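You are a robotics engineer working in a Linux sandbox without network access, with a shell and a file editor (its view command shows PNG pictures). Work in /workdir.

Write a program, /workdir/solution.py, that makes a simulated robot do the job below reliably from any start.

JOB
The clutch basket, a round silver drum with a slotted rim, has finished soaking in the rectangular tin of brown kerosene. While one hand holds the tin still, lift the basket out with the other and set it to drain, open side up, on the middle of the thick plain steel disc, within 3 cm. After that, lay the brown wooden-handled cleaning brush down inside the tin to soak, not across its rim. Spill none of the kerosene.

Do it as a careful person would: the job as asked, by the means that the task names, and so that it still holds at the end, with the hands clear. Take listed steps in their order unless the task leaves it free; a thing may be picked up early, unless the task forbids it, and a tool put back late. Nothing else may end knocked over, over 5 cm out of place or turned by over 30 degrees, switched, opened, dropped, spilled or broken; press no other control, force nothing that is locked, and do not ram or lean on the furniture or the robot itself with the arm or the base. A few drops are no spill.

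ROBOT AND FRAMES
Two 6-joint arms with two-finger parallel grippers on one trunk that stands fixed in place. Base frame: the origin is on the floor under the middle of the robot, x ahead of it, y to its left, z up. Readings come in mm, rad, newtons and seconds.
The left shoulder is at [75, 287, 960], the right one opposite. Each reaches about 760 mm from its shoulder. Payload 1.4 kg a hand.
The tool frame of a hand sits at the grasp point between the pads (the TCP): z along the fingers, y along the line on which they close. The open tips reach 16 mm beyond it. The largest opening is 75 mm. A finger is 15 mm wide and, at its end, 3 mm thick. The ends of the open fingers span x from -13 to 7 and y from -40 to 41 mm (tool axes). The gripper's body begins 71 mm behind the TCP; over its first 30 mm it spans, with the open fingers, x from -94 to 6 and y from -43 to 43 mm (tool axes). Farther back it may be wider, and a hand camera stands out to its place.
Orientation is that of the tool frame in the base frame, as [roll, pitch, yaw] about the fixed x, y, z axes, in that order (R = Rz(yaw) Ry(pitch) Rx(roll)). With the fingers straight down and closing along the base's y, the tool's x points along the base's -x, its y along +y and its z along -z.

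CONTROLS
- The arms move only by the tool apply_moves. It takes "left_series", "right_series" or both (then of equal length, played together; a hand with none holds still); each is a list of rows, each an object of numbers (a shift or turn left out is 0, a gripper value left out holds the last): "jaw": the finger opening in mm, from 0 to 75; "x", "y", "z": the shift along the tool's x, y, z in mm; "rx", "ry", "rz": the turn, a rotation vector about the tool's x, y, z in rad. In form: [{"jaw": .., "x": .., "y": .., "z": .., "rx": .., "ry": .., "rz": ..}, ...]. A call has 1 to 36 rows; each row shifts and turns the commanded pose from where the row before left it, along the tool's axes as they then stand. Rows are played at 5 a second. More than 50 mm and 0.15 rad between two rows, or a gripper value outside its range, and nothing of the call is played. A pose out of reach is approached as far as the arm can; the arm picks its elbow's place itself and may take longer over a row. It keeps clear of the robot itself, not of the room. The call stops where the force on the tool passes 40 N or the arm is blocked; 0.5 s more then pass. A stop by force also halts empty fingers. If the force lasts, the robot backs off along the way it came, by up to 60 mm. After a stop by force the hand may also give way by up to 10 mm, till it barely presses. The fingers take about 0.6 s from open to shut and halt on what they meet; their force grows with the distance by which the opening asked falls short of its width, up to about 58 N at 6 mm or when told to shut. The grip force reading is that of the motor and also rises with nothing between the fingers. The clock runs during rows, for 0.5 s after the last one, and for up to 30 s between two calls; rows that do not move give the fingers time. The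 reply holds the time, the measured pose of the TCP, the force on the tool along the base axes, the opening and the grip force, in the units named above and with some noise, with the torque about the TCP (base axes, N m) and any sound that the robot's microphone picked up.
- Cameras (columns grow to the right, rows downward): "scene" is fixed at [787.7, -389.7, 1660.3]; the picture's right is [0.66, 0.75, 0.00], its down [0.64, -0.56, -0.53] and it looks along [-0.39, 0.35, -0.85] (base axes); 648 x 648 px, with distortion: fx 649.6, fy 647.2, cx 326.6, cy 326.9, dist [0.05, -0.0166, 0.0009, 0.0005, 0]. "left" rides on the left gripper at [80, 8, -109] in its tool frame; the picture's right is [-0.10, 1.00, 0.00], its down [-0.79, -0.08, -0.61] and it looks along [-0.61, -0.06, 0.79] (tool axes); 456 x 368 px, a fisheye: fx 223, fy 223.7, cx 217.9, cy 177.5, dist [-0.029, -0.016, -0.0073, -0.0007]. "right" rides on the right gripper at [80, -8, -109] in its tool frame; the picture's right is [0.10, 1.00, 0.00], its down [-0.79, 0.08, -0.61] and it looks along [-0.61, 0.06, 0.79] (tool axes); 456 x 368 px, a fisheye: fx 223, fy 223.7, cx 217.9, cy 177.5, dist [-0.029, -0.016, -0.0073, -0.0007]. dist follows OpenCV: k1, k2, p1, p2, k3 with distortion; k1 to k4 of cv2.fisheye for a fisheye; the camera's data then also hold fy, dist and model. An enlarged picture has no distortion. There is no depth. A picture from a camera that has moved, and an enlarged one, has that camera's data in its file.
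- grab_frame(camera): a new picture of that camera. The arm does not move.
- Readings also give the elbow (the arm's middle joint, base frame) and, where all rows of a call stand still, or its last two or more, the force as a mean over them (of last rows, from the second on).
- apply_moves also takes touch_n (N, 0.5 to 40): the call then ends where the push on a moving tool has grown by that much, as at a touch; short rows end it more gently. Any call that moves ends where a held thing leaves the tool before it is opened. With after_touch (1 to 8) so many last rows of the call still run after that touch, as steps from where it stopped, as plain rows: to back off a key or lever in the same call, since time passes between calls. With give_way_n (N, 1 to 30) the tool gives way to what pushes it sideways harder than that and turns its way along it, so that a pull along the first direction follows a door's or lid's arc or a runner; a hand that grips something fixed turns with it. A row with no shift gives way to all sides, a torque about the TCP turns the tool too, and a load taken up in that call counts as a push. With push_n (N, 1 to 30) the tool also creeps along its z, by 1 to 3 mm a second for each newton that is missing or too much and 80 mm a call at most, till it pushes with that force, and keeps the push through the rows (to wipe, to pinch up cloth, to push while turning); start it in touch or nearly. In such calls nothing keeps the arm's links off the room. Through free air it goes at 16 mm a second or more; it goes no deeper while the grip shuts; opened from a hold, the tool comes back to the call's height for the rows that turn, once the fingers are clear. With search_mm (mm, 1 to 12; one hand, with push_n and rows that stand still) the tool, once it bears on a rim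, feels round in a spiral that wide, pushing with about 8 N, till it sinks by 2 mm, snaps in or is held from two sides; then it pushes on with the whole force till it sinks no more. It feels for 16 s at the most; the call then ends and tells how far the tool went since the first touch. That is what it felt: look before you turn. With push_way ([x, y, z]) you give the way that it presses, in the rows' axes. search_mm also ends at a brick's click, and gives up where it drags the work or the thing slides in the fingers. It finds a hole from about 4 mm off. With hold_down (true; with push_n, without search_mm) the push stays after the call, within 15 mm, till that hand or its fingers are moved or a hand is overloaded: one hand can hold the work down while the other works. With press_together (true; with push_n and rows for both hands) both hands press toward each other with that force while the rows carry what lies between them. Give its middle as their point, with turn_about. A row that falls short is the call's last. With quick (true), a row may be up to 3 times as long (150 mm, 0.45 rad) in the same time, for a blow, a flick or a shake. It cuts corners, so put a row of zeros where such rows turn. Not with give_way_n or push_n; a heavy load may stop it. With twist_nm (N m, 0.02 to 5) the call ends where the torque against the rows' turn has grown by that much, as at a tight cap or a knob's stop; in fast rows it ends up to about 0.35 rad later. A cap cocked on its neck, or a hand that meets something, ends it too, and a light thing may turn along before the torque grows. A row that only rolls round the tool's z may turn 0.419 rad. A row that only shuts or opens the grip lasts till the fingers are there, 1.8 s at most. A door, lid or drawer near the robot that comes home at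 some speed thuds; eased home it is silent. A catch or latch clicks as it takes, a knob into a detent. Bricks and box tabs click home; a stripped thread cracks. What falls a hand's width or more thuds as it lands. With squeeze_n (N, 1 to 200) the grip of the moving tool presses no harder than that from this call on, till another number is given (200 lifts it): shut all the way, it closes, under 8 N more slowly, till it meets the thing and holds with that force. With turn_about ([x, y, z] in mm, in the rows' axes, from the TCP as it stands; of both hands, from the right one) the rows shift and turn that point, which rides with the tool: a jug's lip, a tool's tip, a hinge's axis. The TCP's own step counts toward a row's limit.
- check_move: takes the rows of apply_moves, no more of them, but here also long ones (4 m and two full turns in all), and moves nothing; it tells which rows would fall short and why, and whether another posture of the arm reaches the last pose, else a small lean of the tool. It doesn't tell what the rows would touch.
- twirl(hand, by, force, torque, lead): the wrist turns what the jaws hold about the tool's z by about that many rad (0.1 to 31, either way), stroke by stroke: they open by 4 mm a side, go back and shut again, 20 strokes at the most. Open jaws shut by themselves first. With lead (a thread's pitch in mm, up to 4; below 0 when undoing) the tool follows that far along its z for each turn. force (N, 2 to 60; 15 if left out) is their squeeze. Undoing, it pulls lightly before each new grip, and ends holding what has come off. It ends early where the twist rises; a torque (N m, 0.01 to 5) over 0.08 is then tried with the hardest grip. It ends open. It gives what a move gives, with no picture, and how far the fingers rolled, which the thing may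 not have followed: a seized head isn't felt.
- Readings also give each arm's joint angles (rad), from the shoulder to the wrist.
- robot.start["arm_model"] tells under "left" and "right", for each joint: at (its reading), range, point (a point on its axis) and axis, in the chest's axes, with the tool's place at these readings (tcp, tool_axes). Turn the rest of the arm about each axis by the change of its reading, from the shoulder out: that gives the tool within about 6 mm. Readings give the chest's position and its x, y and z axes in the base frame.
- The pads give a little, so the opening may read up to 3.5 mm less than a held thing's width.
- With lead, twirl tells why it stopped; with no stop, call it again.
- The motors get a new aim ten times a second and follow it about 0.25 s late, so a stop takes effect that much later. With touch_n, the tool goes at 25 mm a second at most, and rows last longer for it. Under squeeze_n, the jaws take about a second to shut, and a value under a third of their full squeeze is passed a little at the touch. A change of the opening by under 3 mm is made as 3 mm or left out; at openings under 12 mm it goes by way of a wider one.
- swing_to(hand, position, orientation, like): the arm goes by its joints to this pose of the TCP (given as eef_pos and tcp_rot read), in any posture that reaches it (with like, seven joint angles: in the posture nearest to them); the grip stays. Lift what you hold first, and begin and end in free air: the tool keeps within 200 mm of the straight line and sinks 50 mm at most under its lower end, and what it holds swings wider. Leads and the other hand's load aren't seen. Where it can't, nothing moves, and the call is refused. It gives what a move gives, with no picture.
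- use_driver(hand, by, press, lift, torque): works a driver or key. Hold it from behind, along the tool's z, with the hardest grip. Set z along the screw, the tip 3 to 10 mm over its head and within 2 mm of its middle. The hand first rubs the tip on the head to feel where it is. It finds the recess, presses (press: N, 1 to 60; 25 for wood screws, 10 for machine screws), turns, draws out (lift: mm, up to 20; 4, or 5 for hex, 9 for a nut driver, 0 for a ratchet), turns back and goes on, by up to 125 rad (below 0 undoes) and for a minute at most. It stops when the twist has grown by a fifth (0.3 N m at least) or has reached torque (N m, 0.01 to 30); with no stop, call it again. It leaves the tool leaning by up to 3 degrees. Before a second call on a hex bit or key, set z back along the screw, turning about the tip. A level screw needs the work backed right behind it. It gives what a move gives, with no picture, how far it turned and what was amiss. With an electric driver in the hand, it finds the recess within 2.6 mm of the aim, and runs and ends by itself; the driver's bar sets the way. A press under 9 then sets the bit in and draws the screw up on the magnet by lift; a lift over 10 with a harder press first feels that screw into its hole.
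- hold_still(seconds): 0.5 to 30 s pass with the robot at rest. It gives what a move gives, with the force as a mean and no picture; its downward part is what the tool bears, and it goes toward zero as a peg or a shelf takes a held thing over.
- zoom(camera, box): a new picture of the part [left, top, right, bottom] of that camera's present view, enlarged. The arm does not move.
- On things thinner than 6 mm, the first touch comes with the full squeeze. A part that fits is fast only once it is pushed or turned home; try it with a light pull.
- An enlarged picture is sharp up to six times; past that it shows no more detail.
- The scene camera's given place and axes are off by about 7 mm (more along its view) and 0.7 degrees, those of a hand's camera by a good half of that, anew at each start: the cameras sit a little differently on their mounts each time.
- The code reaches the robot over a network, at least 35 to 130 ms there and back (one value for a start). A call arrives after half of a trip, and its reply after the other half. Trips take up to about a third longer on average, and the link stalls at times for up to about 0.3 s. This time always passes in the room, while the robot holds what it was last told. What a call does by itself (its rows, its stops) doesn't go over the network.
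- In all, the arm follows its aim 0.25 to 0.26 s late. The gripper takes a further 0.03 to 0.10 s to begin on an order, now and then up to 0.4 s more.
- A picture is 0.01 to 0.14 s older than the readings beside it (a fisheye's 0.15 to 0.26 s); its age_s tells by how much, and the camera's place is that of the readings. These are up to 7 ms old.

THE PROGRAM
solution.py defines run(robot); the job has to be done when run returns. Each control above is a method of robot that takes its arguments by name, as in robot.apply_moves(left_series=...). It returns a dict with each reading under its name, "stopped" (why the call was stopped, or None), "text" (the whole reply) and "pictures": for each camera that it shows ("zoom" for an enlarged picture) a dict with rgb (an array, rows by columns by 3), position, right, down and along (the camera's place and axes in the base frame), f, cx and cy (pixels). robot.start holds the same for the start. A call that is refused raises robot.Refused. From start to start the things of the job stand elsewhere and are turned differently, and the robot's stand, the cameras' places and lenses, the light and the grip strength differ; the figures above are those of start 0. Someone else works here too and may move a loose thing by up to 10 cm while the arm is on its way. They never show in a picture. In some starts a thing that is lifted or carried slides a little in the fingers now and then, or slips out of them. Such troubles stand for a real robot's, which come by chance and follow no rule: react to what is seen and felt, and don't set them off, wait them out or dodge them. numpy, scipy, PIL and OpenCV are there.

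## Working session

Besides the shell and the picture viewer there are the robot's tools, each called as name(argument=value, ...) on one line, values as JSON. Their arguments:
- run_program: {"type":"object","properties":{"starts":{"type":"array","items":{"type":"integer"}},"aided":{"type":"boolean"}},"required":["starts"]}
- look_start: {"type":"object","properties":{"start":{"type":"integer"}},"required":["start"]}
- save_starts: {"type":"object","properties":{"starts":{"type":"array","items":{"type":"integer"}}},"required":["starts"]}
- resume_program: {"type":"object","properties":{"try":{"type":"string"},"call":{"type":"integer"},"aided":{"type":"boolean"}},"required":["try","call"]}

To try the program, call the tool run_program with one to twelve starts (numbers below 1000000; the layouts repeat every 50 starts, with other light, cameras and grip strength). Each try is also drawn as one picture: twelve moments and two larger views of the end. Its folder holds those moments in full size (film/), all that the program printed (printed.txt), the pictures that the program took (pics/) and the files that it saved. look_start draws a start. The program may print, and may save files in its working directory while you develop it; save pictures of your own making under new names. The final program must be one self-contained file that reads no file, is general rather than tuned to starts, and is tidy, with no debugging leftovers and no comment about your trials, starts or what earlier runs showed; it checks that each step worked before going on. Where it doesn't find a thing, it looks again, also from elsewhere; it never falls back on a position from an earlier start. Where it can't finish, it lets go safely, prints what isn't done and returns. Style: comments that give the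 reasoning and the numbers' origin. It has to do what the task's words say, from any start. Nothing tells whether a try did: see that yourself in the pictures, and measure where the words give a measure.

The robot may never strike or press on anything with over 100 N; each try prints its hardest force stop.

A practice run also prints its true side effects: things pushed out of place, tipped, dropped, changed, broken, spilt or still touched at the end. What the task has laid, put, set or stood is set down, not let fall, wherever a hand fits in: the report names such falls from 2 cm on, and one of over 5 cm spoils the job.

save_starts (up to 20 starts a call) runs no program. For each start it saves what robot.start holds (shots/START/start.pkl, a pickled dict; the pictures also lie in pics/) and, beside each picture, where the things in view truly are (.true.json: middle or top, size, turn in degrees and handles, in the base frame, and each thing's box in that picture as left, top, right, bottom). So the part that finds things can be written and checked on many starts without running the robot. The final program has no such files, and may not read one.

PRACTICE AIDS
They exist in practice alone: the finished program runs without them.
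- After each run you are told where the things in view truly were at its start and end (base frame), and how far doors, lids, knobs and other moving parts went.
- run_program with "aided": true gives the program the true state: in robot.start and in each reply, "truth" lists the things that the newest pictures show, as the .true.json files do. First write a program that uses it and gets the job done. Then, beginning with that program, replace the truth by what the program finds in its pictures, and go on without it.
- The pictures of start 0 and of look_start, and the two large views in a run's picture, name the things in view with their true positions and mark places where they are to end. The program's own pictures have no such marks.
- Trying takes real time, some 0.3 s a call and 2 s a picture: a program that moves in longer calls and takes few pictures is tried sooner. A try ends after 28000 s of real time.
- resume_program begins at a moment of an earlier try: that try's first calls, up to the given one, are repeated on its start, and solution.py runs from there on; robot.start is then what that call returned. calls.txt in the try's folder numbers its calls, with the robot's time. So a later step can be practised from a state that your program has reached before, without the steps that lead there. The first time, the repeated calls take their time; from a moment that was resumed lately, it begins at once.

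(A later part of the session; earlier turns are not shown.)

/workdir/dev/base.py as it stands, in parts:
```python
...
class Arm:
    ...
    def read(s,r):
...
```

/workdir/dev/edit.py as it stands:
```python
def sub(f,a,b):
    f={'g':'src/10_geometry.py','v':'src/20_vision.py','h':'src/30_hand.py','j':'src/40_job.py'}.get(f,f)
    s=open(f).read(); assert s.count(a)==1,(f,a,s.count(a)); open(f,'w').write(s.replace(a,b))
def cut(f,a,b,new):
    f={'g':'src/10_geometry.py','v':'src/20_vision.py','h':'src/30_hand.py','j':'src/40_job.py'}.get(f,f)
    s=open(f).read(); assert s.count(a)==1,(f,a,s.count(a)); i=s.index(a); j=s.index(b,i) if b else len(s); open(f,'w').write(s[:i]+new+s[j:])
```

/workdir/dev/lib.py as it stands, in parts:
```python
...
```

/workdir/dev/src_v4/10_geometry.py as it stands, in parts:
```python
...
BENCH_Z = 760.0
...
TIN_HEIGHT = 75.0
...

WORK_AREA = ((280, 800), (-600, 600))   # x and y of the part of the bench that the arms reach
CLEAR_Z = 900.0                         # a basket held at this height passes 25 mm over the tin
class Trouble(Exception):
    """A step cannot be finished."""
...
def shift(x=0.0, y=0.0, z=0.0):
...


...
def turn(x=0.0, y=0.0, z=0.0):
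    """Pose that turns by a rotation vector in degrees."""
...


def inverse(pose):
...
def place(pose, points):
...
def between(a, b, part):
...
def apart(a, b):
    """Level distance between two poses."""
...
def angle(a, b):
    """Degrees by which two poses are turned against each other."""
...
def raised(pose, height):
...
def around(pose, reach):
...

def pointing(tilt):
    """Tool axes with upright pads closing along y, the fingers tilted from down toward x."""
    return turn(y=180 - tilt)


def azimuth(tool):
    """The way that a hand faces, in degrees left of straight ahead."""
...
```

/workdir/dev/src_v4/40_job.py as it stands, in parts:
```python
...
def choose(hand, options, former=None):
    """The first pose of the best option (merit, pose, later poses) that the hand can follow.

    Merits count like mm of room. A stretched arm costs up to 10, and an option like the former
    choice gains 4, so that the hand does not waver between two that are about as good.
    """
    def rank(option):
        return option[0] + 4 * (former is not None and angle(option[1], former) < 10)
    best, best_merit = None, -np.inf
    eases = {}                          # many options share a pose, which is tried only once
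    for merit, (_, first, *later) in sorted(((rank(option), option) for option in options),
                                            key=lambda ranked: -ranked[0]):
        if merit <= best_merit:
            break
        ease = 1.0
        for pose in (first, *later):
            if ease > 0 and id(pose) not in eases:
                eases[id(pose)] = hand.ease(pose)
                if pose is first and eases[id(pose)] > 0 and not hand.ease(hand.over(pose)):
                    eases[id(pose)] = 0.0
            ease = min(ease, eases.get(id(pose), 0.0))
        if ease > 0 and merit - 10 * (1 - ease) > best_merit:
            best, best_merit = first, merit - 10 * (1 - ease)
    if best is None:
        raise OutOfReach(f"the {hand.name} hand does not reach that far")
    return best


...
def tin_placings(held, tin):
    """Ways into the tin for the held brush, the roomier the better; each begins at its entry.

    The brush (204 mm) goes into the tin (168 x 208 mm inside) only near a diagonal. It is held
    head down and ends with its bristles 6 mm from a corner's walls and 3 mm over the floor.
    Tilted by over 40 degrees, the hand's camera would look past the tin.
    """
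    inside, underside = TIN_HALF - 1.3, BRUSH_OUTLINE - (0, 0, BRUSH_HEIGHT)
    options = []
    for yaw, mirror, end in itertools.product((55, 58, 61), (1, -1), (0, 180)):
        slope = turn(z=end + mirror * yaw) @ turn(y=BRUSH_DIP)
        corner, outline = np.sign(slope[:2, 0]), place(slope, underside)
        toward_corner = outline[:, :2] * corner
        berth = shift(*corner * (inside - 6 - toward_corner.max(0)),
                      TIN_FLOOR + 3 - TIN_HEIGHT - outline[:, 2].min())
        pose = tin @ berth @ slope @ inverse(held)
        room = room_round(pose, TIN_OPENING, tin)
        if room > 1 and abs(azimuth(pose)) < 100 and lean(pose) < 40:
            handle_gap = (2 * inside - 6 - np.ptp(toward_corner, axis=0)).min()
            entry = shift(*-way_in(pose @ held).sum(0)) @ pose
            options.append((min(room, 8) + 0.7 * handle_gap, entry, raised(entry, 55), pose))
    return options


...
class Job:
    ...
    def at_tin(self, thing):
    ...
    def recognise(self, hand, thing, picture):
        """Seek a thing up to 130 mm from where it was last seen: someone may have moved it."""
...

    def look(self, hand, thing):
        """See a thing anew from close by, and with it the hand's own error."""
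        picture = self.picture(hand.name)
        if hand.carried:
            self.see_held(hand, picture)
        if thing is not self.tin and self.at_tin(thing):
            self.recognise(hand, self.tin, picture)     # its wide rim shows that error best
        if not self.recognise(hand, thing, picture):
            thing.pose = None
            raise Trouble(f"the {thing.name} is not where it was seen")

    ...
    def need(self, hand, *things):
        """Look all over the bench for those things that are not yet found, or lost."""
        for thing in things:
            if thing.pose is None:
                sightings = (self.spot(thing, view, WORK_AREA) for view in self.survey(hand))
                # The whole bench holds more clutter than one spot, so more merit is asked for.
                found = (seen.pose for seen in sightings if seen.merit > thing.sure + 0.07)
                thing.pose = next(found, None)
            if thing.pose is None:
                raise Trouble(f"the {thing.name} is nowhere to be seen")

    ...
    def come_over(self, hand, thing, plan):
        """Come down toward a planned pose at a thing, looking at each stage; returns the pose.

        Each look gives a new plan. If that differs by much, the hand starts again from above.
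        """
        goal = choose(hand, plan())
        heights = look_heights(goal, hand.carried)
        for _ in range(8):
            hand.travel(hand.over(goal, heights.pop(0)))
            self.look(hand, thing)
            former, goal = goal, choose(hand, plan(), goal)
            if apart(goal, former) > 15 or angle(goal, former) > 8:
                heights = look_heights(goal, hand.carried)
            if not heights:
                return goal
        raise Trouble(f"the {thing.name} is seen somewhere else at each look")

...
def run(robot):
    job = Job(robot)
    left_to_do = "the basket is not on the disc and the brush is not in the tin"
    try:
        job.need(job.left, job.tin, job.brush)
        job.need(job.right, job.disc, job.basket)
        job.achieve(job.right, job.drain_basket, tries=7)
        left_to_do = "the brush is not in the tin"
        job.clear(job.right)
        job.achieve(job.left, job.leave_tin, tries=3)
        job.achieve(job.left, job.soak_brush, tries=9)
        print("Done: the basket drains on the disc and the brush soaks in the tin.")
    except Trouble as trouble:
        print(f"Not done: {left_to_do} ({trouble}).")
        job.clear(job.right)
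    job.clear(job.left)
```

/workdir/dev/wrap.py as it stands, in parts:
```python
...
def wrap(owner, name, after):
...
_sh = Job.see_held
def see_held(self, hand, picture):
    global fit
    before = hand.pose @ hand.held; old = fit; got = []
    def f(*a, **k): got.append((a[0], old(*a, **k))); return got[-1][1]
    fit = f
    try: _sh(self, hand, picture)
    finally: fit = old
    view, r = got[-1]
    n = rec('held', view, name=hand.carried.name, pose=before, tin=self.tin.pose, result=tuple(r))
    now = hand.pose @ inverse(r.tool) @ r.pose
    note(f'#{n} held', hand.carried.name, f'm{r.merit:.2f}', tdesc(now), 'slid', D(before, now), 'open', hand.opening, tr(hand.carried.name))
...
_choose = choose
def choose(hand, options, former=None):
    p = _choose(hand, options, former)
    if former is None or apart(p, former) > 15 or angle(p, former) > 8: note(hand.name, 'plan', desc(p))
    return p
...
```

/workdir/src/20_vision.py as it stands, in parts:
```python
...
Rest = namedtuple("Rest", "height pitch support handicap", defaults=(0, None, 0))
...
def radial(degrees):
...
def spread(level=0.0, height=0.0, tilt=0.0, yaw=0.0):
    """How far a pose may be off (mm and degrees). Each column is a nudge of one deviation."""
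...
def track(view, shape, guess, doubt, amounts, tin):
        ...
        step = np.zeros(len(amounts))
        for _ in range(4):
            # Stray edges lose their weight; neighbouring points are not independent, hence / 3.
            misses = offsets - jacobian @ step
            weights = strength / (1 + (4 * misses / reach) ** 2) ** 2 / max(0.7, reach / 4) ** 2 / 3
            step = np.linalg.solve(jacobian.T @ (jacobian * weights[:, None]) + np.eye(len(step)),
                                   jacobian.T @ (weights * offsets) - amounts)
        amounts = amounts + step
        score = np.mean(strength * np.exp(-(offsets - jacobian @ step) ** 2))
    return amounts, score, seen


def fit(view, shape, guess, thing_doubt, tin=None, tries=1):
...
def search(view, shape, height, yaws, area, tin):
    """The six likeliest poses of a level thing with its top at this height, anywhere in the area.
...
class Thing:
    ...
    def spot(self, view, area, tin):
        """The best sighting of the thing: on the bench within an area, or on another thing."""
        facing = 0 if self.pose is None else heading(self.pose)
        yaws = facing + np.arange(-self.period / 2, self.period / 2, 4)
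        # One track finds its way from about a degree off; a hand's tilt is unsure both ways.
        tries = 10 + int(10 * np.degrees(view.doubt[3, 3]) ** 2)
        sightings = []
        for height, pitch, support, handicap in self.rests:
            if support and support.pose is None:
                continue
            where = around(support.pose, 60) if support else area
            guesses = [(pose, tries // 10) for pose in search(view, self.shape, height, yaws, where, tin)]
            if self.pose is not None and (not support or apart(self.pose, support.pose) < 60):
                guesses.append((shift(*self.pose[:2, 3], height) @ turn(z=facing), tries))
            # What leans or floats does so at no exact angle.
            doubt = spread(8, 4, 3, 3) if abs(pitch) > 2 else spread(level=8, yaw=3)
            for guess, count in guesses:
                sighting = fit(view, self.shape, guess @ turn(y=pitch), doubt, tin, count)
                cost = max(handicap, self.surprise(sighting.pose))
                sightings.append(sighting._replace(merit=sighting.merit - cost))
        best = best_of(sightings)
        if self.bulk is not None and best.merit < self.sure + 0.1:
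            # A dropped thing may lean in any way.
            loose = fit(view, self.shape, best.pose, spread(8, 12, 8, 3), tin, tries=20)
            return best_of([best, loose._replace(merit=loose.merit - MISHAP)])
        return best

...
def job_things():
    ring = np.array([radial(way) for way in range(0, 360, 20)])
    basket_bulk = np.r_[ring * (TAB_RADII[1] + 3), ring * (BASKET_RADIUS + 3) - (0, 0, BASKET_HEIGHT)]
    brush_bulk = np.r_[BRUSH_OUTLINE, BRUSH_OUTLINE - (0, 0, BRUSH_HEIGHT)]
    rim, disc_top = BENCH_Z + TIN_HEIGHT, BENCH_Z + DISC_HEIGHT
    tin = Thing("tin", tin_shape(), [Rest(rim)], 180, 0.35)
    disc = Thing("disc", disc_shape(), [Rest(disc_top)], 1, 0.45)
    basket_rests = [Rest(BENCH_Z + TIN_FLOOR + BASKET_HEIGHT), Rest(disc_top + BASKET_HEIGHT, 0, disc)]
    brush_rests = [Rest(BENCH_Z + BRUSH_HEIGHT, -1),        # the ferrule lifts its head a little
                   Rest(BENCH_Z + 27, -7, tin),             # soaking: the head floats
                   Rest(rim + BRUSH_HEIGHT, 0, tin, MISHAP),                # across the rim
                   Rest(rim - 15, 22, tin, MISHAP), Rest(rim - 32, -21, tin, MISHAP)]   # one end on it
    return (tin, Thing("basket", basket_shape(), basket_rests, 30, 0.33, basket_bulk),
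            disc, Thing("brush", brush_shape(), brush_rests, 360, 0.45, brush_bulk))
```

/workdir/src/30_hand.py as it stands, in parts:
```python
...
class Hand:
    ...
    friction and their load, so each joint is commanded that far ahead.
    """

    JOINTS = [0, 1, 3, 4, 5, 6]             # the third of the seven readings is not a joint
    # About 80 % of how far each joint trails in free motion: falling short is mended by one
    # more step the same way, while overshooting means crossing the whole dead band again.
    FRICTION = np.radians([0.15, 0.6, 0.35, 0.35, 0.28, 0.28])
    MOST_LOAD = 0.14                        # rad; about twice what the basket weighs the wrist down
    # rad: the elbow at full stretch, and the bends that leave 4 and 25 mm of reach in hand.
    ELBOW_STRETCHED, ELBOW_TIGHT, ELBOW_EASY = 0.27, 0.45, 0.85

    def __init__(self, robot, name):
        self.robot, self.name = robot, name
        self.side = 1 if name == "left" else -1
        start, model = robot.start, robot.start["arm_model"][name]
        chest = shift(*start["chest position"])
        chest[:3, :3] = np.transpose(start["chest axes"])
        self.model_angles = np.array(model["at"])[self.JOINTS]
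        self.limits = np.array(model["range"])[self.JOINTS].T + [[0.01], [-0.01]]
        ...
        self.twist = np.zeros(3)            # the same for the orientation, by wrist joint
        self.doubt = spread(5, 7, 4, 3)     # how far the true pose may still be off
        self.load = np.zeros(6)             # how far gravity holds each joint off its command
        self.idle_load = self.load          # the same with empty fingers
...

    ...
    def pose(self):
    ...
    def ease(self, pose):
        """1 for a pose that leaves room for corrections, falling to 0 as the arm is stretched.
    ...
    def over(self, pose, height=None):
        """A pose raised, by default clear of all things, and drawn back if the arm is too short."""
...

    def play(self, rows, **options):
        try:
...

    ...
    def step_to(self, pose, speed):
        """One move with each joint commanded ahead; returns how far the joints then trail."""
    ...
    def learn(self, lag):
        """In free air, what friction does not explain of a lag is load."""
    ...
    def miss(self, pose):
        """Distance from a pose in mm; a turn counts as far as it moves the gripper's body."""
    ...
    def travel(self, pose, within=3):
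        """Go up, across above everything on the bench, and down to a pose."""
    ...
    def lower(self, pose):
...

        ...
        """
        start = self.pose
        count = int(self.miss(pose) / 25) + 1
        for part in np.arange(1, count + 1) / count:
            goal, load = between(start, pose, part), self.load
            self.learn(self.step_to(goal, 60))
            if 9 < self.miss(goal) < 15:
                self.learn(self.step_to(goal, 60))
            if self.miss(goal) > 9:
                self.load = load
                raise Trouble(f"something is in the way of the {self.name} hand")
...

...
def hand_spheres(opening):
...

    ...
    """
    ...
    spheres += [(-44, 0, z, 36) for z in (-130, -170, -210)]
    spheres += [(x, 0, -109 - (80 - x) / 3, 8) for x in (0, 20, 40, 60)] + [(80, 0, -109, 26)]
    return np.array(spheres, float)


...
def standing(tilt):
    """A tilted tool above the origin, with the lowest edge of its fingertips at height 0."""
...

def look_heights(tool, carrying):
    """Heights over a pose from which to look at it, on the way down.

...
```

View /workdir/dev/a.png

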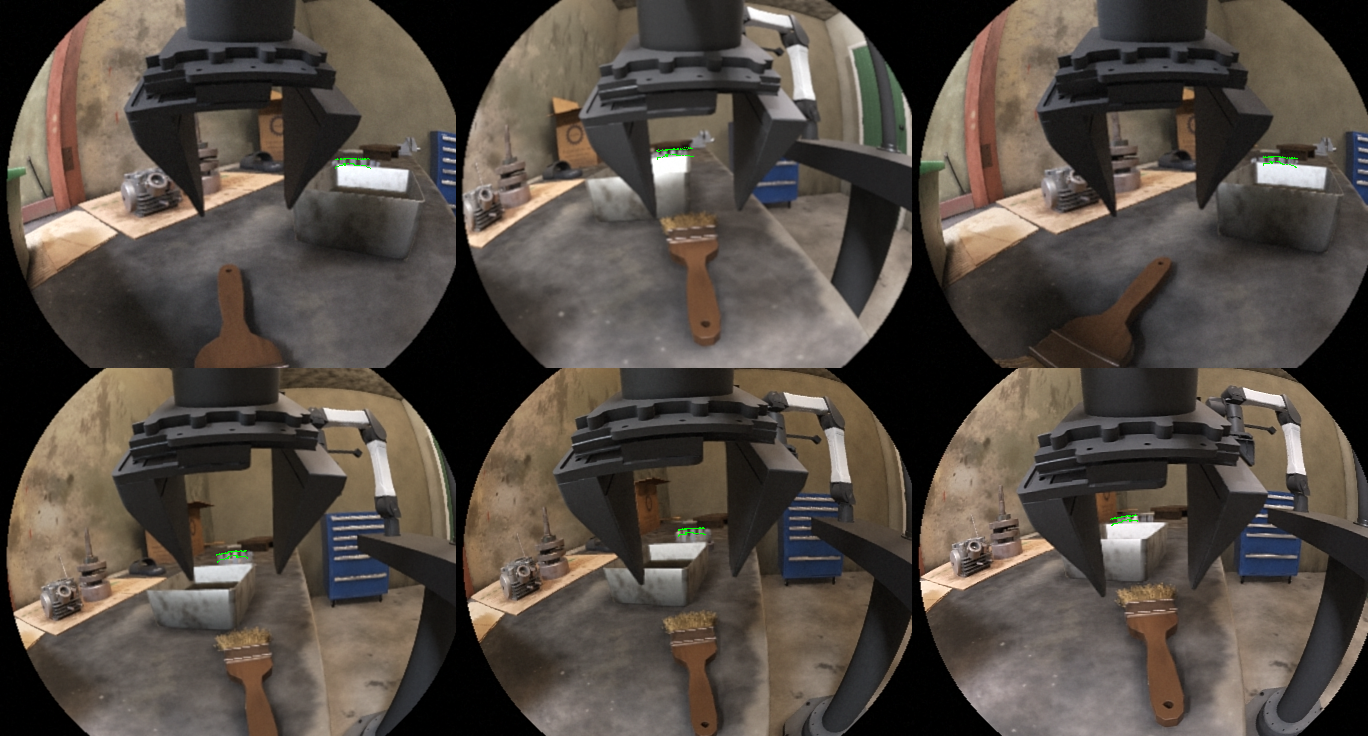

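```bash
cd /workdir && cat > dev/x.py <<'E'
from edit import *
sub('v',"""        score = np.mean(strength * np.exp(-(offsets - jacobian @ step) ** 2))
    return amounts, score, seen""","""        score = np.mean(strength * np.exp(-(offsets - jacobian @ step) ** 2))
    # Seen from afar and edge-on, an outline shrinks to some pixels and would fit any clutter.
    size = cv2.contourArea(cv2.convexHull(np.float32(pixels)))
    return amounts, score * min(size / 1000, 1), seen""")
sub('v',"""            if support and support.pose is None:
                continue
            where = around(support.pose, 60) if support else area
""","""            where = area
            if support:
                if support.pose is None or not overlap(area, around(support.pose, 60)):
                    continue
                where = around(support.pose, 60)
""")
sub('g',"def pointing(tilt):","""def overlap(area, other):
    return all(low < top and bottom < high for (low, high), (bottom, top) in zip(area, other))


def pointing(tilt):""")
sub('v','[Rest(disc_top)], 1, 0.45)','[Rest(disc_top)], 1, 0.28)')
sub('v','basket_rests, 30, 0.33, basket_bulk','basket_rests, 30, 0.28, basket_bulk')
sub('v','brush_rests, 360, 0.45, brush_bulk','brush_rests, 360, 0.38, brush_bulk')
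sub('v',"if self.bulk is not None and best.merit < self.sure + 0.1:","if self.bulk is not None and best.merit < self.sure + 0.15:")
# hand
cut('h',"def look_heights(tool, carrying):",None,"")
s=open('src/30_hand.py').read().rstrip()+'\n';open('src/30_hand.py','w').write(s)
sub('h',"    def play(self, rows, **options):",'''    def viewpoints(self, pose):
        """Poses from which to look at the place of a grasp or a placing, on the way down to it.

        What is carried hides the place when it is any nearer. An empty hand first stays 45 mm
        short, so that the near side of the thing is in the picture. It looks again lower down,
        with its camera still 55 mm above the tin's rim, so that it sees in.
        """
        clear = CLEAR_Z - pose[2, 3]
        if self.carried:
            return [self.over(pose, max(55.0, clear))]
        low = max(40.0, BENCH_Z + TIN_HEIGHT + 55 - place(pose, CAMERA)[2])
        high = [self.over(shift(*-short * radial(azimuth(pose))) @ pose, max(low + 40, clear))
                for short in (45, 0)]
        return [max(high, key=lambda above: min(self.ease(above), 0.3)), self.over(pose, low)]

    def play(self, rows, **options):''')
sub('h',"""        start = self.pose
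        count = int(self.miss(pose) / 25) + 1
        for part in np.arange(1, count + 1) / count:
            goal, load = between(start, pose, part), self.load
            self.learn(self.step_to(goal, 60))
            if 9 < self.miss(goal) < 15:
                self.learn(self.step_to(goal, 60))
            if self.miss(goal) > 9:
""","""        def held_back():
            return self.miss(raised(goal, min(self.pose[2, 3] - goal[2, 3], 0)))
        start = self.pose
        count = int(self.miss(pose) / 25) + 1
        for part in np.arange(1, count + 1) / count:
            goal, load = between(start, pose, part), self.load
            self.learn(self.step_to(goal, 60))
            if 9 < held_back() < 15:
                self.learn(self.step_to(goal, 60))
            if held_back() > 9:
""")
sub('h',"+ [(80, 0, -109, 26)]","+ [(*CAMERA, 26)]")
sub('g',"WORK_AREA = ","CAMERA = (80, 0, -109)                  # a hand's camera in its tool frame\nWORK_AREA = ")
# job
cut('j',"def choose(hand, options, former=None):","    best, best_merit = None",'''def choose(hand, options, former=None, loyalty=0):
    """The first pose of the best option (merit, pose, later poses) that the hand can follow.

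    Merits count like mm of room. A stretched arm costs up to 10. The former choice gains by
    the loyalty, so that the hand does not waver between two that are about as good.
    """
    def rank(option):
        same = loyalty and apart(option[1], former) < 8 and angle(option[1], former) < 4
        return option[0] + loyalty * same
''')
cut('j',"    def look(self, hand, thing):","    def see_held(",'''    def glance(self, hand, thing):
        """Whether a thing is seen in a new picture; with it, the hand's own error is seen."""
        picture = self.picture(hand.name)
        if hand.carried:
            self.see_held(hand, picture)
        if thing is not self.tin and self.at_tin(thing):
            self.recognise(hand, self.tin, picture)     # its wide rim shows that error best
        return self.recognise(hand, thing, picture)

    def look(self, hand, thing):
        """See a thing anew from close by, else from farther back and from the hand's own side."""
        here = hand.pose
        seen = self.glance(hand, thing)
        for back, aside in ((70, 0), (30, 110)):
            other = hand.over(raised(shift(*-back * radial(azimuth(here)) + (0, hand.side * aside, 0))
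                                     @ hand.over(here), 40))
            if not seen and hand.ease(other):
                hand.doubt = hand.FIRST_DOUBT
                hand.travel(other, within=np.inf)
                seen = self.glance(hand, thing)
        if not seen:
            thing.pose = None
            raise Trouble(f"the {thing.name} is not where it was seen")
        if apart(hand.pose, here) > 25:
            hand.travel(here)

''')
sub('h',"        self.doubt = spread(5, 7, 4, 3)     # how far the true pose may still be off\n","        self.doubt = self.FIRST_DOUBT       # how far the true pose may still be off\n")
sub('h',"    # rad: the elbow at full stretch","    FIRST_DOUBT = spread(5, 7, 4, 3)        # the readings are off by up to 8 degrees\n    # rad: the elbow at full stretch")
sub('j',"""                # The whole bench holds more clutter than one spot, so more merit is asked for.
                found = (seen.pose for seen in sightings if seen.merit > thing.sure + 0.07)
                thing.pose = next(found, None)
""","""                thing.pose = next((seen.pose for seen in sightings if seen.merit > thing.sure), None)
""")
cut('j',"        goal = choose(hand, plan())\n        heights","        raise Trouble(f\"the {thing.name} is seen somewhere",'''        goal, stage = choose(hand, plan()), 0
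        for looks in range(1, 9):
            viewpoints, before = hand.viewpoints(goal), thing.pose
            hand.travel(viewpoints[stage])
            self.look(hand, thing)
            former, goal = goal, choose(hand, plan(), thing.pose @ inverse(before) @ goal, 3 * looks)
            stage = 0 if apart(goal, former) > 15 or angle(goal, former) > 8 else stage + 1
            if stage == len(viewpoints):
                return goal
''')
sub('j',"""    Tilted by over 40 degrees, the hand's camera would look past the tin.
    \"\"\"
""","""    The hand's camera has to see the tin: tilted by over 40 degrees it would look past it, and
    a brush that points back at it would hide it.
    \"\"\"
    if held[0, 0] > 0:
        return []
""")
sub('j',"job.drain_basket, tries=7","job.drain_basket, tries=10")
sub('j',"job.soak_brush, tries=9","job.soak_brush, tries=12")
sub('dev/wrap.py',"def choose(hand, options, former=None):\n    p = _choose(hand, options, former)","def choose(hand, options, former=None, loyalty=0):\n    p = _choose(hand, options, former, loyalty)")
E
python3 dev/x.py && cat > dev/x.py <<'E'
from lib import *
for facing in (0,180):
    print(facing, inverse(shift(-30,0,-12.5)@turn(z=facing)@standing(26))[:3,0])
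E
python3 dev/x.py; dev/build.sh dev/wrap.py; cat dev/t_plan.py | head -40
```

```text
0 [-0.9  0.   0.4]
180 [ 0.9 -0.  -0.4]
from lib import *
class Rb:
    start=pickle.load(open('shots/0/start.pkl','rb'))
L,R=Hand(Rb,'left'),Hand(Rb,'right')
def desc(p):
    z=p[:3,2];return f"az{azimuth(p):.0f} t{np.degrees(np.arccos(-z[2])):.0f}"
def ch(h,o):
    try: return choose(h,o)
    except Trouble: return None
def brush_plan(brush,tin):
    out=[];t0=time.time()
    for k in range(4):
        g=ch(L,handle_grasps(brush,tin))
        if g is None: out.append(f'y{heading(brush):.0f} NOGRASP');break
        skew=(azimuth(g)-heading(brush)+90)%180-90;x=(inverse(brush)@g)[0,3]
        out.append(f"[y{heading(brush):.0f} s{x:.0f} k{skew:.0f} {desc(g)}]")
        held=inverse(g)@brush@shift(x)@turn(z=skew)@shift(-x)
        p=ch(L,tin_placings(held,tin))
        if p is not None: b=shift(*way_in(p@held).sum(0))@p;out.append(f"tin {desc(p)} room{room_round(b,30,tin):.0f} el{L.solve(b,L.model_angles)[0][2]:.2f}");break
        p=choose(L,bench_placings(held,tin));brush=p@held
    else: out.append('LOOP')
    return ' '.join(out)+f' {time.time()-t0:.1f}s'
if __name__=='__main__':
  for s in map(int,sys.argv[1:]):
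    T={t['name'].split()[-1]:t for t in json.load(open(f'shots/{s}/pics/000_scene.true.json'))['things']}
    tin=shift(*T['tin']['centre'][:2],835);basket=raised(tin,-29);disc=shift(*T['disc']['centre'][:2],786);brush=shift(*T['brush']['centre'][:2],772)@turn(z=T['brush']['yaw'])
    t0=time.time();w=choose(L,wall_grasps(tin));g=choose(R,basket_grasps(basket,disc,tin,w))
    d=ch(R,disc_placings(g,inverse(g)@basket,disc,tin))
    print(s,tin[:2,3],desc(w),'|',desc(g),round(room_round(g,30,tin)),'|',desc(d) if d is not None else 'NONE',f'{time.time()-t0:.1f}s |',brush[:2,3],brush_plan(brush,tin),flush=True)
```

```bash
cd /workdir && ls shots | tr '\n' ' ' && (python3 dev/t_plan.py $(seq 0 19) > dev/p1.txt & python3 dev/t_plan.py $(seq 20 39) > dev/p2.txt; wait); cat dev/p1.txt dev/p2.txt | awk -F'|' '{print substr($1,1,16) $4}' | cut -c1-150
```

```text
0 1 10 11 12 13 14 15 16 17 18 19 2 20 21 22 23 24 25 26 27 28 29 3 30 31 32 33 34 35 36 37 38 39 4 5 6 7 8 9 0 [560.  20.] az [501. 243.] [y112 s-50 k-30 az82 t20] tin az-55 t10 room13 el0.78 0.9s
1 [610. -30.] az [684. 243.] [y105 s-20 k40 az-35 t41] [y-85 s-50 k0 az-85 t41] tin az-55 t31 room8 el0.95 3.6s
2 [610.  20.] az [512. 241.] [y-125 s-30 k0 az55 t20] [y-70 s-30 k0 az-70 t41] tin az-55 t31 room12 el0.98 1.3s
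3 [610.  70.] az [489. 348.] [y-129 s-30 k0 az51 t26] [y-70 s-40 k0 az-70 t36] tin az-55 t26 room14 el1.03 2.1s
4 [510.  70.] az [504. 306.] [y-6 s-30 k0 az-6 t26] tin az-55 t16 room21 el1.44 0.4s
5 [560.  20.] az [499. 276.] [y40 s-30 k0 az40 t31] tin az-55 t21 room18 el1.07 0.4s
6 [510. -30.] az [420. 304.] [y-49 s-30 k0 az-49 t26] tin az-55 t16 room21 el1.06 0.4s
7 [510.  20.] az [453. 388.] [y-71 s-30 k0 az-71 t26] tin az-55 t16 room21 el1.28 0.4s
8 [560.  70.] az [568. 351.] [y-19 s-30 k0 az-19 t26] tin az-55 t16 room21 el1.07 0.4s
9 [560. -30.] az [590. 191.] [y1 s-30 k0 az1 t36] tin az-55 t26 room15 el1.04 0.5s
10 [610.  70.] a [521. 359.] [y-136 s-30 k0 az44 t26] [y-70 s-40 k0 az-70 t36] tin az-55 t26 room14 el1.03 1.3s
11 [510.  70.] a [499. 315.] [y-178 s-30 k0 az2 t26] [y-70 s-30 k0 az-70 t26] tin az-55 t16 room21 el1.44 0.8s
12 [610. -30.] a [646. 196.] [y176 s-20 k-0 az-4 t36] [y-85 s-50 k0 az-85 t41] tin az-55 t31 room8 el0.95 2.3s
13 [560.  70.] a [543. 459.] [y-102 s-30 k0 az78 t26] [y-70 s-30 k0 az-70 t26] tin az-55 t16 room21 el1.07 2.0s
14 [560.  20.] a [601. 248.] [y129 s-30 k-0 az-51 t31] [y-70 s-30 k0 az-70 t31] tin az-55 t21 room18 el1.07 1.2s
15 [610. -30.] a [524. 265.] [y-22 s-50 k0 az-22 t41] tin az-55 t31 room8 el0.95 1.2s
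16 [560.  70.] a [593. 302.] [y176 s-30 k-0 az-4 t26] [y-70 s-30 k0 az-70 t26] tin az-55 t16 room21 el1.07 0.7s
17 [560.  20.] a [460. 300.] [y2 s-30 k0 az2 t31] tin az-55 t21 room18 el1.07 0.4s
18 [560. -30.] a [497. 360.] [y-106 s-50 k15 az-91 t26] tin az-55 t16 room11 el0.77 1.6s
19 [610.  20.] a [514. 238.] [y-42 s-30 k0 az-42 t41] tin az-55 t31 room12 el0.98 0.7s
20 [560. -30.] a [476. 185.] [y170 s-30 k0 az-10 t26] [y-85 s-30 k0 az-85 t36] tin az-55 t26 room15 el1.04 1.1s
21 [510.  20.] a [378. 260.] [y-98 s-30 k0 az-98 t26] tin az-55 t16 room21 el1.28 0.4s
22 [510. -30.] a [400. 147.] [y10 s-30 k0 az10 t26] tin az-55 t16 room21 el1.06 0.4s
23 [510.  20.] a [537. 292.] [y-30 s-30 k0 az-30 t26] tin az-55 t16 room21 el1.28 0.4s
24 [510.  70.] a [431. 424.] [y-106 s-20 k15 az-91 t14] tin az-55 t4 room30 el1.02 0.8s
25 [560. -30.] a [578. 189.] [y10 s-30 k0 az10 t36] tin az-55 t26 room15 el1.04 0.5s
26 [560.  20.] a [450. 267.] [y-110 s-30 k15 az-95 t31] tin az-55 t21 room18 el1.07 1.0s
27 [510.  20.] a [420. 229.] [y142 s-30 k0 az-38 t20] [y-70 s-30 k0 az-70 t26] tin az-55 t16 room21 el1.28 1.0s
28 [560. -30.] a [603. 235.] [y-119 s-20 k0 az61 t41] [y-85 s-30 k0 az-85 t36] tin az-55 t26 room15 el1.04 2.7s
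29 [560.  20.] a [397. 188.] [y92 s-30 k-15 az77 t31] tin az-55 t21 room18 el1.07 0.6s
30 [610.  20.] a [580. 227.] [y-151 s-30 k0 az29 t26] [y-70 s-30 k0 az-70 t41] tin az-55 t31 room12 el0.98 1.5s
31 [510. -30.] a [563. 196.] [y141 s-30 k0 az-39 t26] [y-85 s-30 k0 az-85 t26] tin az-55 t16 room21 el1.06 1.3s
32 [560.  20.] a [459. 274.] [y114 s-30 k0 az-66 t20] [y-70 s-30 k0 az-70 t31] tin az-55 t21 room18 el1.07 1.4s
33 [560.  20.] a [544. 239.] [y35 s-30 k0 az35 t31] tin az-55 t21 room18 el1.07 0.4s
34 [560.  20.] a [514. 310.] [y156 s-30 k-0 az-24 t20] [y-70 s-30 k0 az-70 t31] tin az-55 t21 room18 el1.07 0.9s
35 [610.  20.] a [520. 291.] [y-16 s-30 k0 az-16 t41] tin az-55 t31 room12 el0.98 0.7s
36 [560.  20.] a [513. 302.] [y-179 s-30 k0 az1 t20] [y-70 s-30 k0 az-70 t31] tin az-55 t21 room18 el1.07 0.7s
37 [560.  20.] a [452. 361.] [y-119 s-30 k30 az-89 t31] tin az-55 t21 room18 el1.07 0.8s
38 [560.  70.] a [498. 357.] [y43 s-30 k0 az43 t26] tin az-55 t16 room21 el1.07 0.4s
39 [560.  20.] a [593. 325.] [y-161 s-30 k0 az19 t26] [y-70 s-30 k0 az-70 t31] tin az-55 t21 room18 el1.07 1.0s
```

run_program(starts=[15,21,24,0,4,5,6,7,8,9,14,16], aided=true)

```text
start 15: the program ran to its end; ended at 158 s after 110 calls; force stops 0; side effects: none; picture: runs/020_start15/film.png
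truly, at the start (base frame, mm): clutch basket middle [610.0, -30.0, 785.0], turned -90.0 degrees; kerosene wash tin middle [610.0, -30.0, 797.0], turned -90.0 degrees; steel anvil disc middle [569.0, -323.0, 773.0], turned 49.0 degrees; cleaning brush middle [524.0, 265.0, 767.0], turned -22.0 degrees
truly, at the end (base frame, mm): clutch basket middle [570.0, -319.0, 808.0], turned -90.0 degrees; kerosene wash tin middle [610.0, -30.0, 797.0], turned -90.0 degrees; steel anvil disc middle [569.0, -323.0, 773.0], turned 49.0 degrees; cleaning brush middle [591.0, -10.0, 780.0], turned -55.0 degrees
truly, parts that move: connecting rod turns from 0 (shut) to 360 (open) degrees: 0 at the start, 0 to 0 on the way, 0 at the end
Done: the basket drains on the disc and the brush soaks in the tin.

start 21: the program ran to its end; ended at 149 s after 110 calls; force stops 0; side effects: none; picture: runs/020_start21/film.png
truly, at the start (base frame, mm): clutch basket middle [510.0, 20.0, 785.0], turned -90.0 degrees; kerosene wash tin middle [510.0, 20.0, 797.0], turned -90.0 degrees; steel anvil disc middle [379.0, -242.0, 773.0], turned 27.0 degrees; cleaning brush middle [378.0, 260.0, 767.0], turned -98.0 degrees
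truly, at the end (base frame, mm): clutch basket middle [378.0, -240.0, 808.0], turned -91.0 degrees; kerosene wash tin middle [510.0, 20.0, 797.0], turned -90.0 degrees; steel anvil disc middle [379.0, -242.0, 773.0], turned 27.0 degrees; cleaning brush middle [495.0, 37.0, 780.0], turned -56.0 degrees
truly, parts that move: connecting rod turns from 0 (shut) to 360 (open) degrees: 0 at the start, 0 to 0 on the way, 0 at the end
Done: the basket drains on the disc and the brush soaks in the tin.

start 24: the program ran to its end; ended at 148 s after 107 calls; force stops 0; side effects: none; picture: runs/020_start24/film.png
truly, at the start (base frame, mm): clutch basket middle [510.0, 70.0, 785.0], turned -90.0 degrees; kerosene wash tin middle [510.0, 70.0, 797.0], turned -90.0 degrees; steel anvil disc middle [567.0, -153.0, 773.0], turned -134.0 degrees; cleaning brush middle [431.0, 424.0, 767.0], turned -106.0 degrees
truly, at the end (base frame, mm): clutch basket middle [567.0, -150.0, 808.0], turned -92.0 degrees; kerosene wash tin middle [510.0, 69.0, 797.0], turned -90.0 degrees; steel anvil disc middle [567.0, -153.0, 773.0], turned -134.0 degrees; cleaning brush middle [495.0, 89.0, 780.0], turned -57.0 degrees
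truly, parts that move: connecting rod turns from 0 (shut) to 360 (open) degrees: 0 at the start, 0 to 0 on the way, 0 at the end; main bearing ring turns from 0 (shut) to 360 (open) degrees: 0 at the start, 0 to 0 on the way, 0 at the end; lower bearing ring turns from 0 (shut) to 360 (open) degrees: 0 at the start, 0 to 0 on the way, 0 at the end
Done: the basket drains on the disc and the brush soaks in the tin.

start 0: the program ran to its end; ended at 194 s after 136 calls; force stops 0; side effects: none; picture: runs/020_start0/film.png
truly, at the start (base frame, mm): clutch basket middle [560.0, 20.0, 785.0], turned -90.0 degrees; kerosene wash tin middle [560.0, 20.0, 797.0], turned -90.0 degrees; steel anvil disc middle [532.0, -298.0, 773.0], turned -87.0 degrees; cleaning brush middle [501.0, 243.0, 767.0], turned 112.0 degrees
truly, at the end (base frame, mm): clutch basket middle [537.0, -296.0, 808.0], turned -92.0 degrees; kerosene wash tin middle [560.0, 20.0, 797.0], turned -90.0 degrees; steel anvil disc middle [532.0, -298.0, 773.0], turned -87.0 degrees; cleaning brush middle [543.0, 36.0, 780.0], turned -55.0 degrees
Done: the basket drains on the disc and the brush soaks in the tin.

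start 4: the program ran to its end; ended at 131 s after 95 calls; force stops 0; side effects: none; picture: runs/020_start4/film.png
truly, at the start (base frame, mm): clutch basket middle [510.0, 70.0, 785.0], turned -90.0 degrees; kerosene wash tin middle [510.0, 70.0, 797.0], turned -90.0 degrees; steel anvil disc middle [364.0, -166.0, 773.0], turned -16.0 degrees; cleaning brush middle [504.0, 306.0, 767.0], turned -6.0 degrees; gear shift shaft middle [689.0, -92.0, 766.0], turned -90.0 degrees
truly, at the end (base frame, mm): clutch basket middle [366.0, -164.0, 808.0], turned -91.0 degrees; kerosene wash tin middle [510.0, 70.0, 797.0], turned -90.0 degrees; steel anvil disc middle [364.0, -166.0, 773.0], turned -16.0 degrees; cleaning brush middle [494.0, 87.0, 780.0], turned -55.0 degrees
truly, parts that move: connecting rod turns from 0 (shut) to 360 (open) degrees: 0 at the start, 0 to 0 on the way, 0 at the end
Done: the basket drains on the disc and the brush soaks in the tin.

start 5: the program ran to its end; ended at 139 s after 97 calls; force stops 0; side effects: none; picture: runs/020_start5/film.png
truly, at the start (base frame, mm): clutch basket middle [560.0, 20.0, 785.0], turned -90.0 degrees; kerosene wash tin middle [560.0, 20.0, 797.0], turned -90.0 degrees; steel anvil disc middle [426.0, -174.0, 773.0], turned 10.0 degrees; cleaning brush middle [499.0, 276.0, 767.0], turned 40.0 degrees
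truly, at the end (base frame, mm): clutch basket middle [424.0, -170.0, 808.0], turned -90.0 degrees; kerosene wash tin middle [560.0, 20.0, 797.0], turned -90.0 degrees; steel anvil disc middle [426.0, -174.0, 773.0], turned 10.0 degrees; cleaning brush middle [543.0, 39.0, 780.0], turned -56.0 degrees
truly, parts that move: connecting rod turns from 0 (shut) to 360 (open) degrees: 0 at the start, 0 to 0 on the way, 0 at the end
Done: the basket drains on the disc and the brush soaks in the tin.

start 6: the program ran to its end; ended at 136 s after 95 calls; force stops 0; side effects: none; picture: runs/020_start6/film.png
truly, at the start (base frame, mm): clutch basket middle [510.0, -30.0, 785.0], turned -90.0 degrees; kerosene wash tin middle [510.0, -30.0, 797.0], turned -90.0 degrees; steel anvil disc middle [416.0, -346.0, 773.0], turned 80.0 degrees; cleaning brush middle [420.0, 304.0, 767.0], turned -49.0 degrees
truly, at the end (base frame, mm): clutch basket middle [412.0, -347.0, 808.0], turned -91.0 degrees; kerosene wash tin middle [510.0, -30.0, 797.0], turned -90.0 degrees; steel anvil disc middle [416.0, -346.0, 773.0], turned 80.0 degrees; cleaning brush middle [493.0, -14.0, 780.0], turned -54.0 degrees
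Done: the basket drains on the disc and the brush soaks in the tin.

start 7: the program ran to its end; ended at 147 s after 105 calls; force stops 0; side effects: none; picture: runs/020_start7/film.png
truly, at the start (base frame, mm): clutch basket middle [510.0, 20.0, 785.0], turned -90.0 degrees; kerosene wash tin middle [510.0, 20.0, 797.0], turned -90.0 degrees; steel anvil disc middle [484.0, -268.0, 773.0], turned 126.0 degrees; cleaning brush middle [453.0, 388.0, 767.0], turned -71.0 degrees
truly, at the end (base frame, mm): clutch basket middle [481.0, -265.0, 808.0], turned -90.0 degrees; kerosene wash tin middle [510.0, 20.0, 797.0], turned -90.0 degrees; steel anvil disc middle [484.0, -268.0, 773.0], turned 126.0 degrees; cleaning brush middle [495.0, 38.0, 780.0], turned -56.0 degrees
truly, parts that move: connecting rod turns from 0 (shut) to 360 (open) degrees: 0 at the start, 0 to 0 on the way, 0 at the end
Done: the basket drains on the disc and the brush soaks in the tin.

start 8: the program ran to its end; ended at 147 s after 106 calls; force stops 0; side effects: none; picture: runs/020_start8/film.png
truly, at the start (base frame, mm): clutch basket middle [560.0, 70.0, 785.0], turned -90.0 degrees; kerosene wash tin middle [560.0, 70.0, 797.0], turned -90.0 degrees; steel anvil disc middle [479.0, -279.0, 773.0], turned -148.0 degrees; cleaning brush middle [568.0, 351.0, 767.0], turned -19.0 degrees
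truly, at the end (base frame, mm): clutch basket middle [492.0, -276.0, 808.0], turned -98.0 degrees; kerosene wash tin middle [560.0, 70.0, 797.0], turned -90.0 degrees; steel anvil disc middle [479.0, -279.0, 773.0], turned -148.0 degrees; cleaning brush middle [543.0, 89.0, 780.0], turned -56.0 degrees
truly, parts that move: connecting rod turns from 0 (shut) to 360 (open) degrees: 0 at the start, 0 to 0 on the way, 0 at the end; lower bearing ring turns from 0 (shut) to 360 (open) degrees: 0 at the start, 0 to 0 on the way, 0 at the end
Done: the basket drains on the disc and the brush soaks in the tin.

start 9: the program ran to its end; ended at 141 s after 100 calls; force stops 0; side effects: none; picture: runs/020_start9/film.png
truly, at the start (base frame, mm): clutch basket middle [560.0, -30.0, 785.0], turned -90.0 degrees; kerosene wash tin middle [560.0, -30.0, 797.0], turned -90.0 degrees; steel anvil disc middle [569.0, -414.0, 773.0], turned -135.0 degrees; cleaning brush middle [590.0, 191.0, 767.0], turned 1.0 degrees
truly, at the end (base frame, mm): clutch basket middle [572.0, -415.0, 808.0], turned -90.0 degrees; kerosene wash tin middle [560.0, -30.0, 797.0], turned -90.0 degrees; steel anvil disc middle [569.0, -414.0, 773.0], turned -135.0 degrees; cleaning brush middle [543.0, -11.0, 780.0], turned -56.0 degrees
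Done: the basket drains on the disc and the brush soaks in the tin.

start 14: the program ran to its end; ended at 185 s after 128 calls; force stops 0; side effects: none; picture: runs/020_start14/film.png
truly, at the start (base frame, mm): clutch basket middle [560.0, 20.0, 785.0], turned -90.0 degrees; kerosene wash tin middle [560.0, 20.0, 797.0], turned -90.0 degrees; steel anvil disc middle [522.0, -307.0, 773.0], turned 167.0 degrees; cleaning brush middle [601.0, 248.0, 767.0], turned 129.0 degrees
truly, at the end (base frame, mm): clutch basket middle [526.0, -305.0, 808.0], turned -90.0 degrees; kerosene wash tin middle [561.0, 19.0, 797.0], turned -91.0 degrees; steel anvil disc middle [522.0, -307.0, 773.0], turned 167.0 degrees; cleaning brush middle [546.0, 38.0, 780.0], turned -58.0 degrees
truly, parts that move: lower bearing ring turns from 0 (shut) to 360 (open) degrees: 0 at the start, 0 to 0 on the way, 0 at the end; main bearing ring turns from 0 (shut) to 360 (open) degrees: 0 at the start, 0 to 0 on the way, 0 at the end
Done: the basket drains on the disc and the brush soaks in the tin.

start 16: the program ran to its end; ended at 199 s after 143 calls; force stops 0; side effects: none; picture: runs/020_start16/film.png
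truly, at the start (base frame, mm): clutch basket middle [560.0, 70.0, 785.0], turned -90.0 degrees; kerosene wash tin middle [560.0, 70.0, 797.0], turned -90.0 degrees; steel anvil disc middle [575.0, -217.0, 773.0], turned -93.0 degrees; cleaning brush middle [593.0, 302.0, 767.0], turned 176.0 degrees
truly, at the end (base frame, mm): clutch basket middle [579.0, -215.0, 808.0], turned -92.0 degrees; kerosene wash tin middle [560.0, 70.0, 797.0], turned -90.0 degrees; steel anvil disc middle [575.0, -217.0, 773.0], turned -93.0 degrees; cleaning brush middle [543.0, 87.0, 780.0], turned -55.0 degrees
truly, parts that move: connecting rod turns from 0 (shut) to 360 (open) degrees: 0 at the start, 0 to 0 on the way, 0 at the end; lower bearing ring turns from 0 (shut) to 360 (open) degrees: 0 at the start, 0 to 0 on the way, 0 at the end; main bearing ring turns from 0 (shut) to 360 (open) degrees: 0 at the start, 0 to 0 on the way, 0 at the end
Done: the basket drains on the disc and the brush soaks in the tin.
```

```bash
cd /workdir; cat > dev/sum.py <<'E'
import sys,glob,re,collections
for d in sorted(glob.glob(f'runs/{sys.argv[1]}_*')):
    L=open(d+'/log.txt').read().splitlines();m=collections.defaultdict(list)
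    for l in L:
        g=re.search(r'(spot|held) (\w+) (\w+ )?m(-?[\d.]+)',l)
        if g and g[3]!='scene ': m[g[1][0]+g[2]+(g[3] or ' ')[0]].append(float(g[4]))
    tr=[l.split('!')[1][:60] for l in L if '!' in l and '! move' not in l]
    touch=[l.split('touch')[1].split()[0] for l in L if 'touch' in l]
    print(d[9:],L[-1].split()[-1]+'s cpu',' '.join(f"{k}{min(v)*100:.0f}-{max(v)*100:.0f}" for k,v in m.items() if k[0]=='s' and k!='sdiscr'),'disc',m['sdiscr'],'touch',' '.join(touch),tr or '')
E
python3 dev/sum.py 020; cut -c1-170 runs/020_start8/log.txt | sed -n 10,34p
```

```text
start0 26s cpu stinl50-59 stinr28-42 sbasketr54-59 sbrushl56-83 disc [0.67, 0.7, 0.0] touch -3.5 5.8 1.3 1.7 -1.3 
start14 24s cpu stinl47-55 stinr26-46 sbasketr54-72 sbrushl48-84 disc [0.67, 0.0] touch -5.9 5.7 -1.5 -2.1 -2.1 
start15 22s cpu stinl42-57 stinr26-44 sbasketr56-64 sbrushl53-77 disc [0.72, 0.0] touch -5.1 1.4 -1.0 
start16 27s cpu stinl57-65 stinr32-48 sbasketr56-60 sbrushl55-89 disc [0.76, 0.15] touch -7.7 2.3 -0.6 -5.8 -2.3 
start21 22s cpu stinl57-69 stinr36-49 sbasketr60-71 sbrushl56-76 disc [0.41, 0.61, 0.0] touch -9.4 3.1 -2.1 
start24 22s cpu stinl51-60 stinr37-52 sbasketr60-76 sbrushl66-74 disc [0.5, 0.52, 0.09] touch -0.3 2.7 1.3 
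start4 19s cpu stinl54-60 stinr38-56 sbasketr60-72 sbrushl58-70 disc [0.66, 0.09] touch -6.7 1.0 -4.7 
start5 20s cpu stinl55-65 stinr24-50 sbasketr56-72 sbrushl54-74 disc [0.6, 0.0] touch -2.5 5.4 -3.2 
start6 19s cpu stinl53-62 stinr35-50 sbasketr56-70 sbrushl48-76 disc [0.6, 0.0] touch -2.7 -1.5 -4.0 
start7 22s cpu stinl49-70 stinr37-50 sbasketr60-71 sbrushl58-74 disc [0.47, 0.0] touch 1.2 -1.4 2.4 
start8 22s cpu stinl48-51 stinr27-44 sbasketr55-59 sbrushl50-70 disc [0.84, 0.0] touch -8.3 2.2 -5.7 
start9 20s cpu stinl53-60 stinr34-48 sbasketr59-76 sbrushl53-74 disc [0.66, 0.0] touch -2.3 1.9 -1.3 
 25.7 left grip 4.1
 27.0 right plan [555.6   8.1 798.9] az-15 t38
 30.7 #7 spot tin right m0.44 [564.7  70.5 835. ] y-0 p-0 r0 hand [-3.5  0.8 -3.3  1.5 -0.4 -0.2] T[560.0, 70.0, 797.0] y-90.0 s0
 30.7 #8 spot basket right m0.57 [562.6  68.7 806. ] y1 p-0 r0 hand [ 0.5 -0.2 -1.2 -0.5 -0.5 -0.2] T[560.0, 70.0, 785.0] y-90.0 s0
 35.6 #9 spot tin right m0.27 [565.9  68.7 835. ] y0 p-0 r0 hand [-0.1  0.1 -0.1  0.1 -0.1  0. ] T[560.0, 70.0, 797.0] y-90.0 s0
 35.6 #10 spot basket right m0.59 [563.6  65.3 806. ] y1 p-0 r0 hand [-0.1  0.1 -0.3 -0.5 -0.6  0.1] T[560.0, 70.0, 785.0] y-90.0 s0
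 40.3 right lowered [549.6   7.7 804.7] az-14 t41 [ 0.9  0.  -1.9  0.3 -0.3  0.1]
 44.7 right touch -8.3 [ 2.   1.8 -8.3  0.3 -0.4  0. ]
 47.4 right grip 6.3
 51.6 right MISS [548.7   8.4 801.9] az-13 t41 [-5.4 -3.9 -7.2 -0.9  1.6  0.1] [-0.  -2.1 -0.3 -1.2  0.8  0.2]
 62.4 right plan [ 467.6 -328.9  814.9] az-13 t41
 70.8 #11 held basket m0.22 [ 485.3 -274.6  916.2] y1 p-1 r-0 slid [ 3.6 -0.8  0.3 -0.2 -0.8 -0.7] open 6.2 T[485.0, -272.0, 897.0] y-99.0 s0
 70.8 #12 spot disc right m0.84 [ 487.3 -279.2  786. ] y-0 p-0 r0 hand [-0.   0.2  3.9  0.9  0.3  0. ] T[479.0, -279.0, 773.0] y-148.0 s0
 76.2 right lowered [ 468.4 -333.1  824.9] az-13 t41 [ 0.6 -0.3 -1.2  0.2 -0.  -0.2]
 78.4 right touch 2.2 [ 4.7  0.7  2.2  0.1 -1.4  0.3]
 81.4 right release [ 472.  -333.7  815.3] az-13 t42
 84.6 #13 spot basket right m0.55 [ 495.  -279.1  829. ] y-6 p-0 r0 hand [ 0.1 -0.  -1.4 -0.1  0.2  0.1] T[492.0, -276.0, 808.0] y-98.0 s0
 84.6 #14 spot disc right m0.00 [ 479.8 -284.2  786. ] y-1 p-0 r0 hand [0. 0. 0. 0. 0. 0.] T[479.0, -279.0, 773.0] y-148.0 s0
 89.7 left release [538.9 179.7 823.6] az-0 t16
 92.7 #15 spot tin left m0.51 [554.6  68.9 835. ] y-2 p-0 r0 hand [ 0.2 -0.1 -1.1 -0.   0.   0.1] T[560.0, 70.0, 797.0] y-90.0 s0
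 94.4 left plan [552.6 352.1 776.8] az-18 t32
 97.2 #16 spot brush left m0.69 [564.4 350.5 772.5] y-21 p-1 r0 hand [-0.  -0.  -1.1 -0.2 -0.2 -0.2] T[568.0, 351.0, 767.0] y-19.0 s1
 99.0 #17 spot brush left m0.70 [562.9 350.7 772.5] y-21 p-1 r0 hand [ 0.1 -0.  -1.8  0.1 -0.  -0. ] T[568.0, 351.0, 767.0] y-19.0 s1
102.7 #18 spot brush left m0.61 [563.  350.6 772.5] y-21 p-1 r0 hand [-0.   0.   2.3 -0.4 -0.5  0.1] T[568.0, 351.0, 767.0] y-19.0 s1
107.3 left lowered [534.8 361.5 782.8] az-21 t32 [-0.5  0.6 -1.5  0.1  0.1  0. ]
```

```bash
cd /workdir && cat > dev/moved.py <<'E'
import sys,glob,re,numpy as np
n=0
for f in sorted(glob.glob('runs/*/log.txt')):
    first={};done=set();n+=1;grips=0
    for l in open(f):
        g=re.search(r'spot (\w+) (\w+) .*T\[([-\d.]+), ([-\d.]+),',l)
        if g and g[1] not in done:
            p=np.array([float(g[3]),float(g[4])]);first.setdefault(g[1],p)
            if np.linalg.norm(p-first[g[1]])>8: print(f,l[:150].rstrip(),first[g[1]]);done.add(g[1])
        if 'right grip' in l or 'right lowered' in l: done.add('basket')
        if 'spot brush left' in l: grips=1
        if grips and 'left lowered' in l: done.add('brush')
print(n)
E
python3 dev/moved.py; grep -c "left the tool" runs/0[12]*/log.txt | grep -v ":0" | tr '\n' ' '
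```

```text
runs/013_start1/log.txt 208.2 #29 spot tin left m0.44 [616.2 -46.5 835. ] y2 p-0 r0 hand [-0.4  0.2 -1.1  0.5 -0.3 -0.3] T[617.0, -37.0, 797.0] y-89.0 s0 [610. -30.]
47
runs/013_start2/log.txt:6 runs/015_start1/log.txt:2 runs/015_start12/log.txt:2 runs/019_start1/log.txt:8 runs/019_start10/log.txt:6 runs/019_start18/log.txt:4 runs/019_start28/log.txt:2 
```

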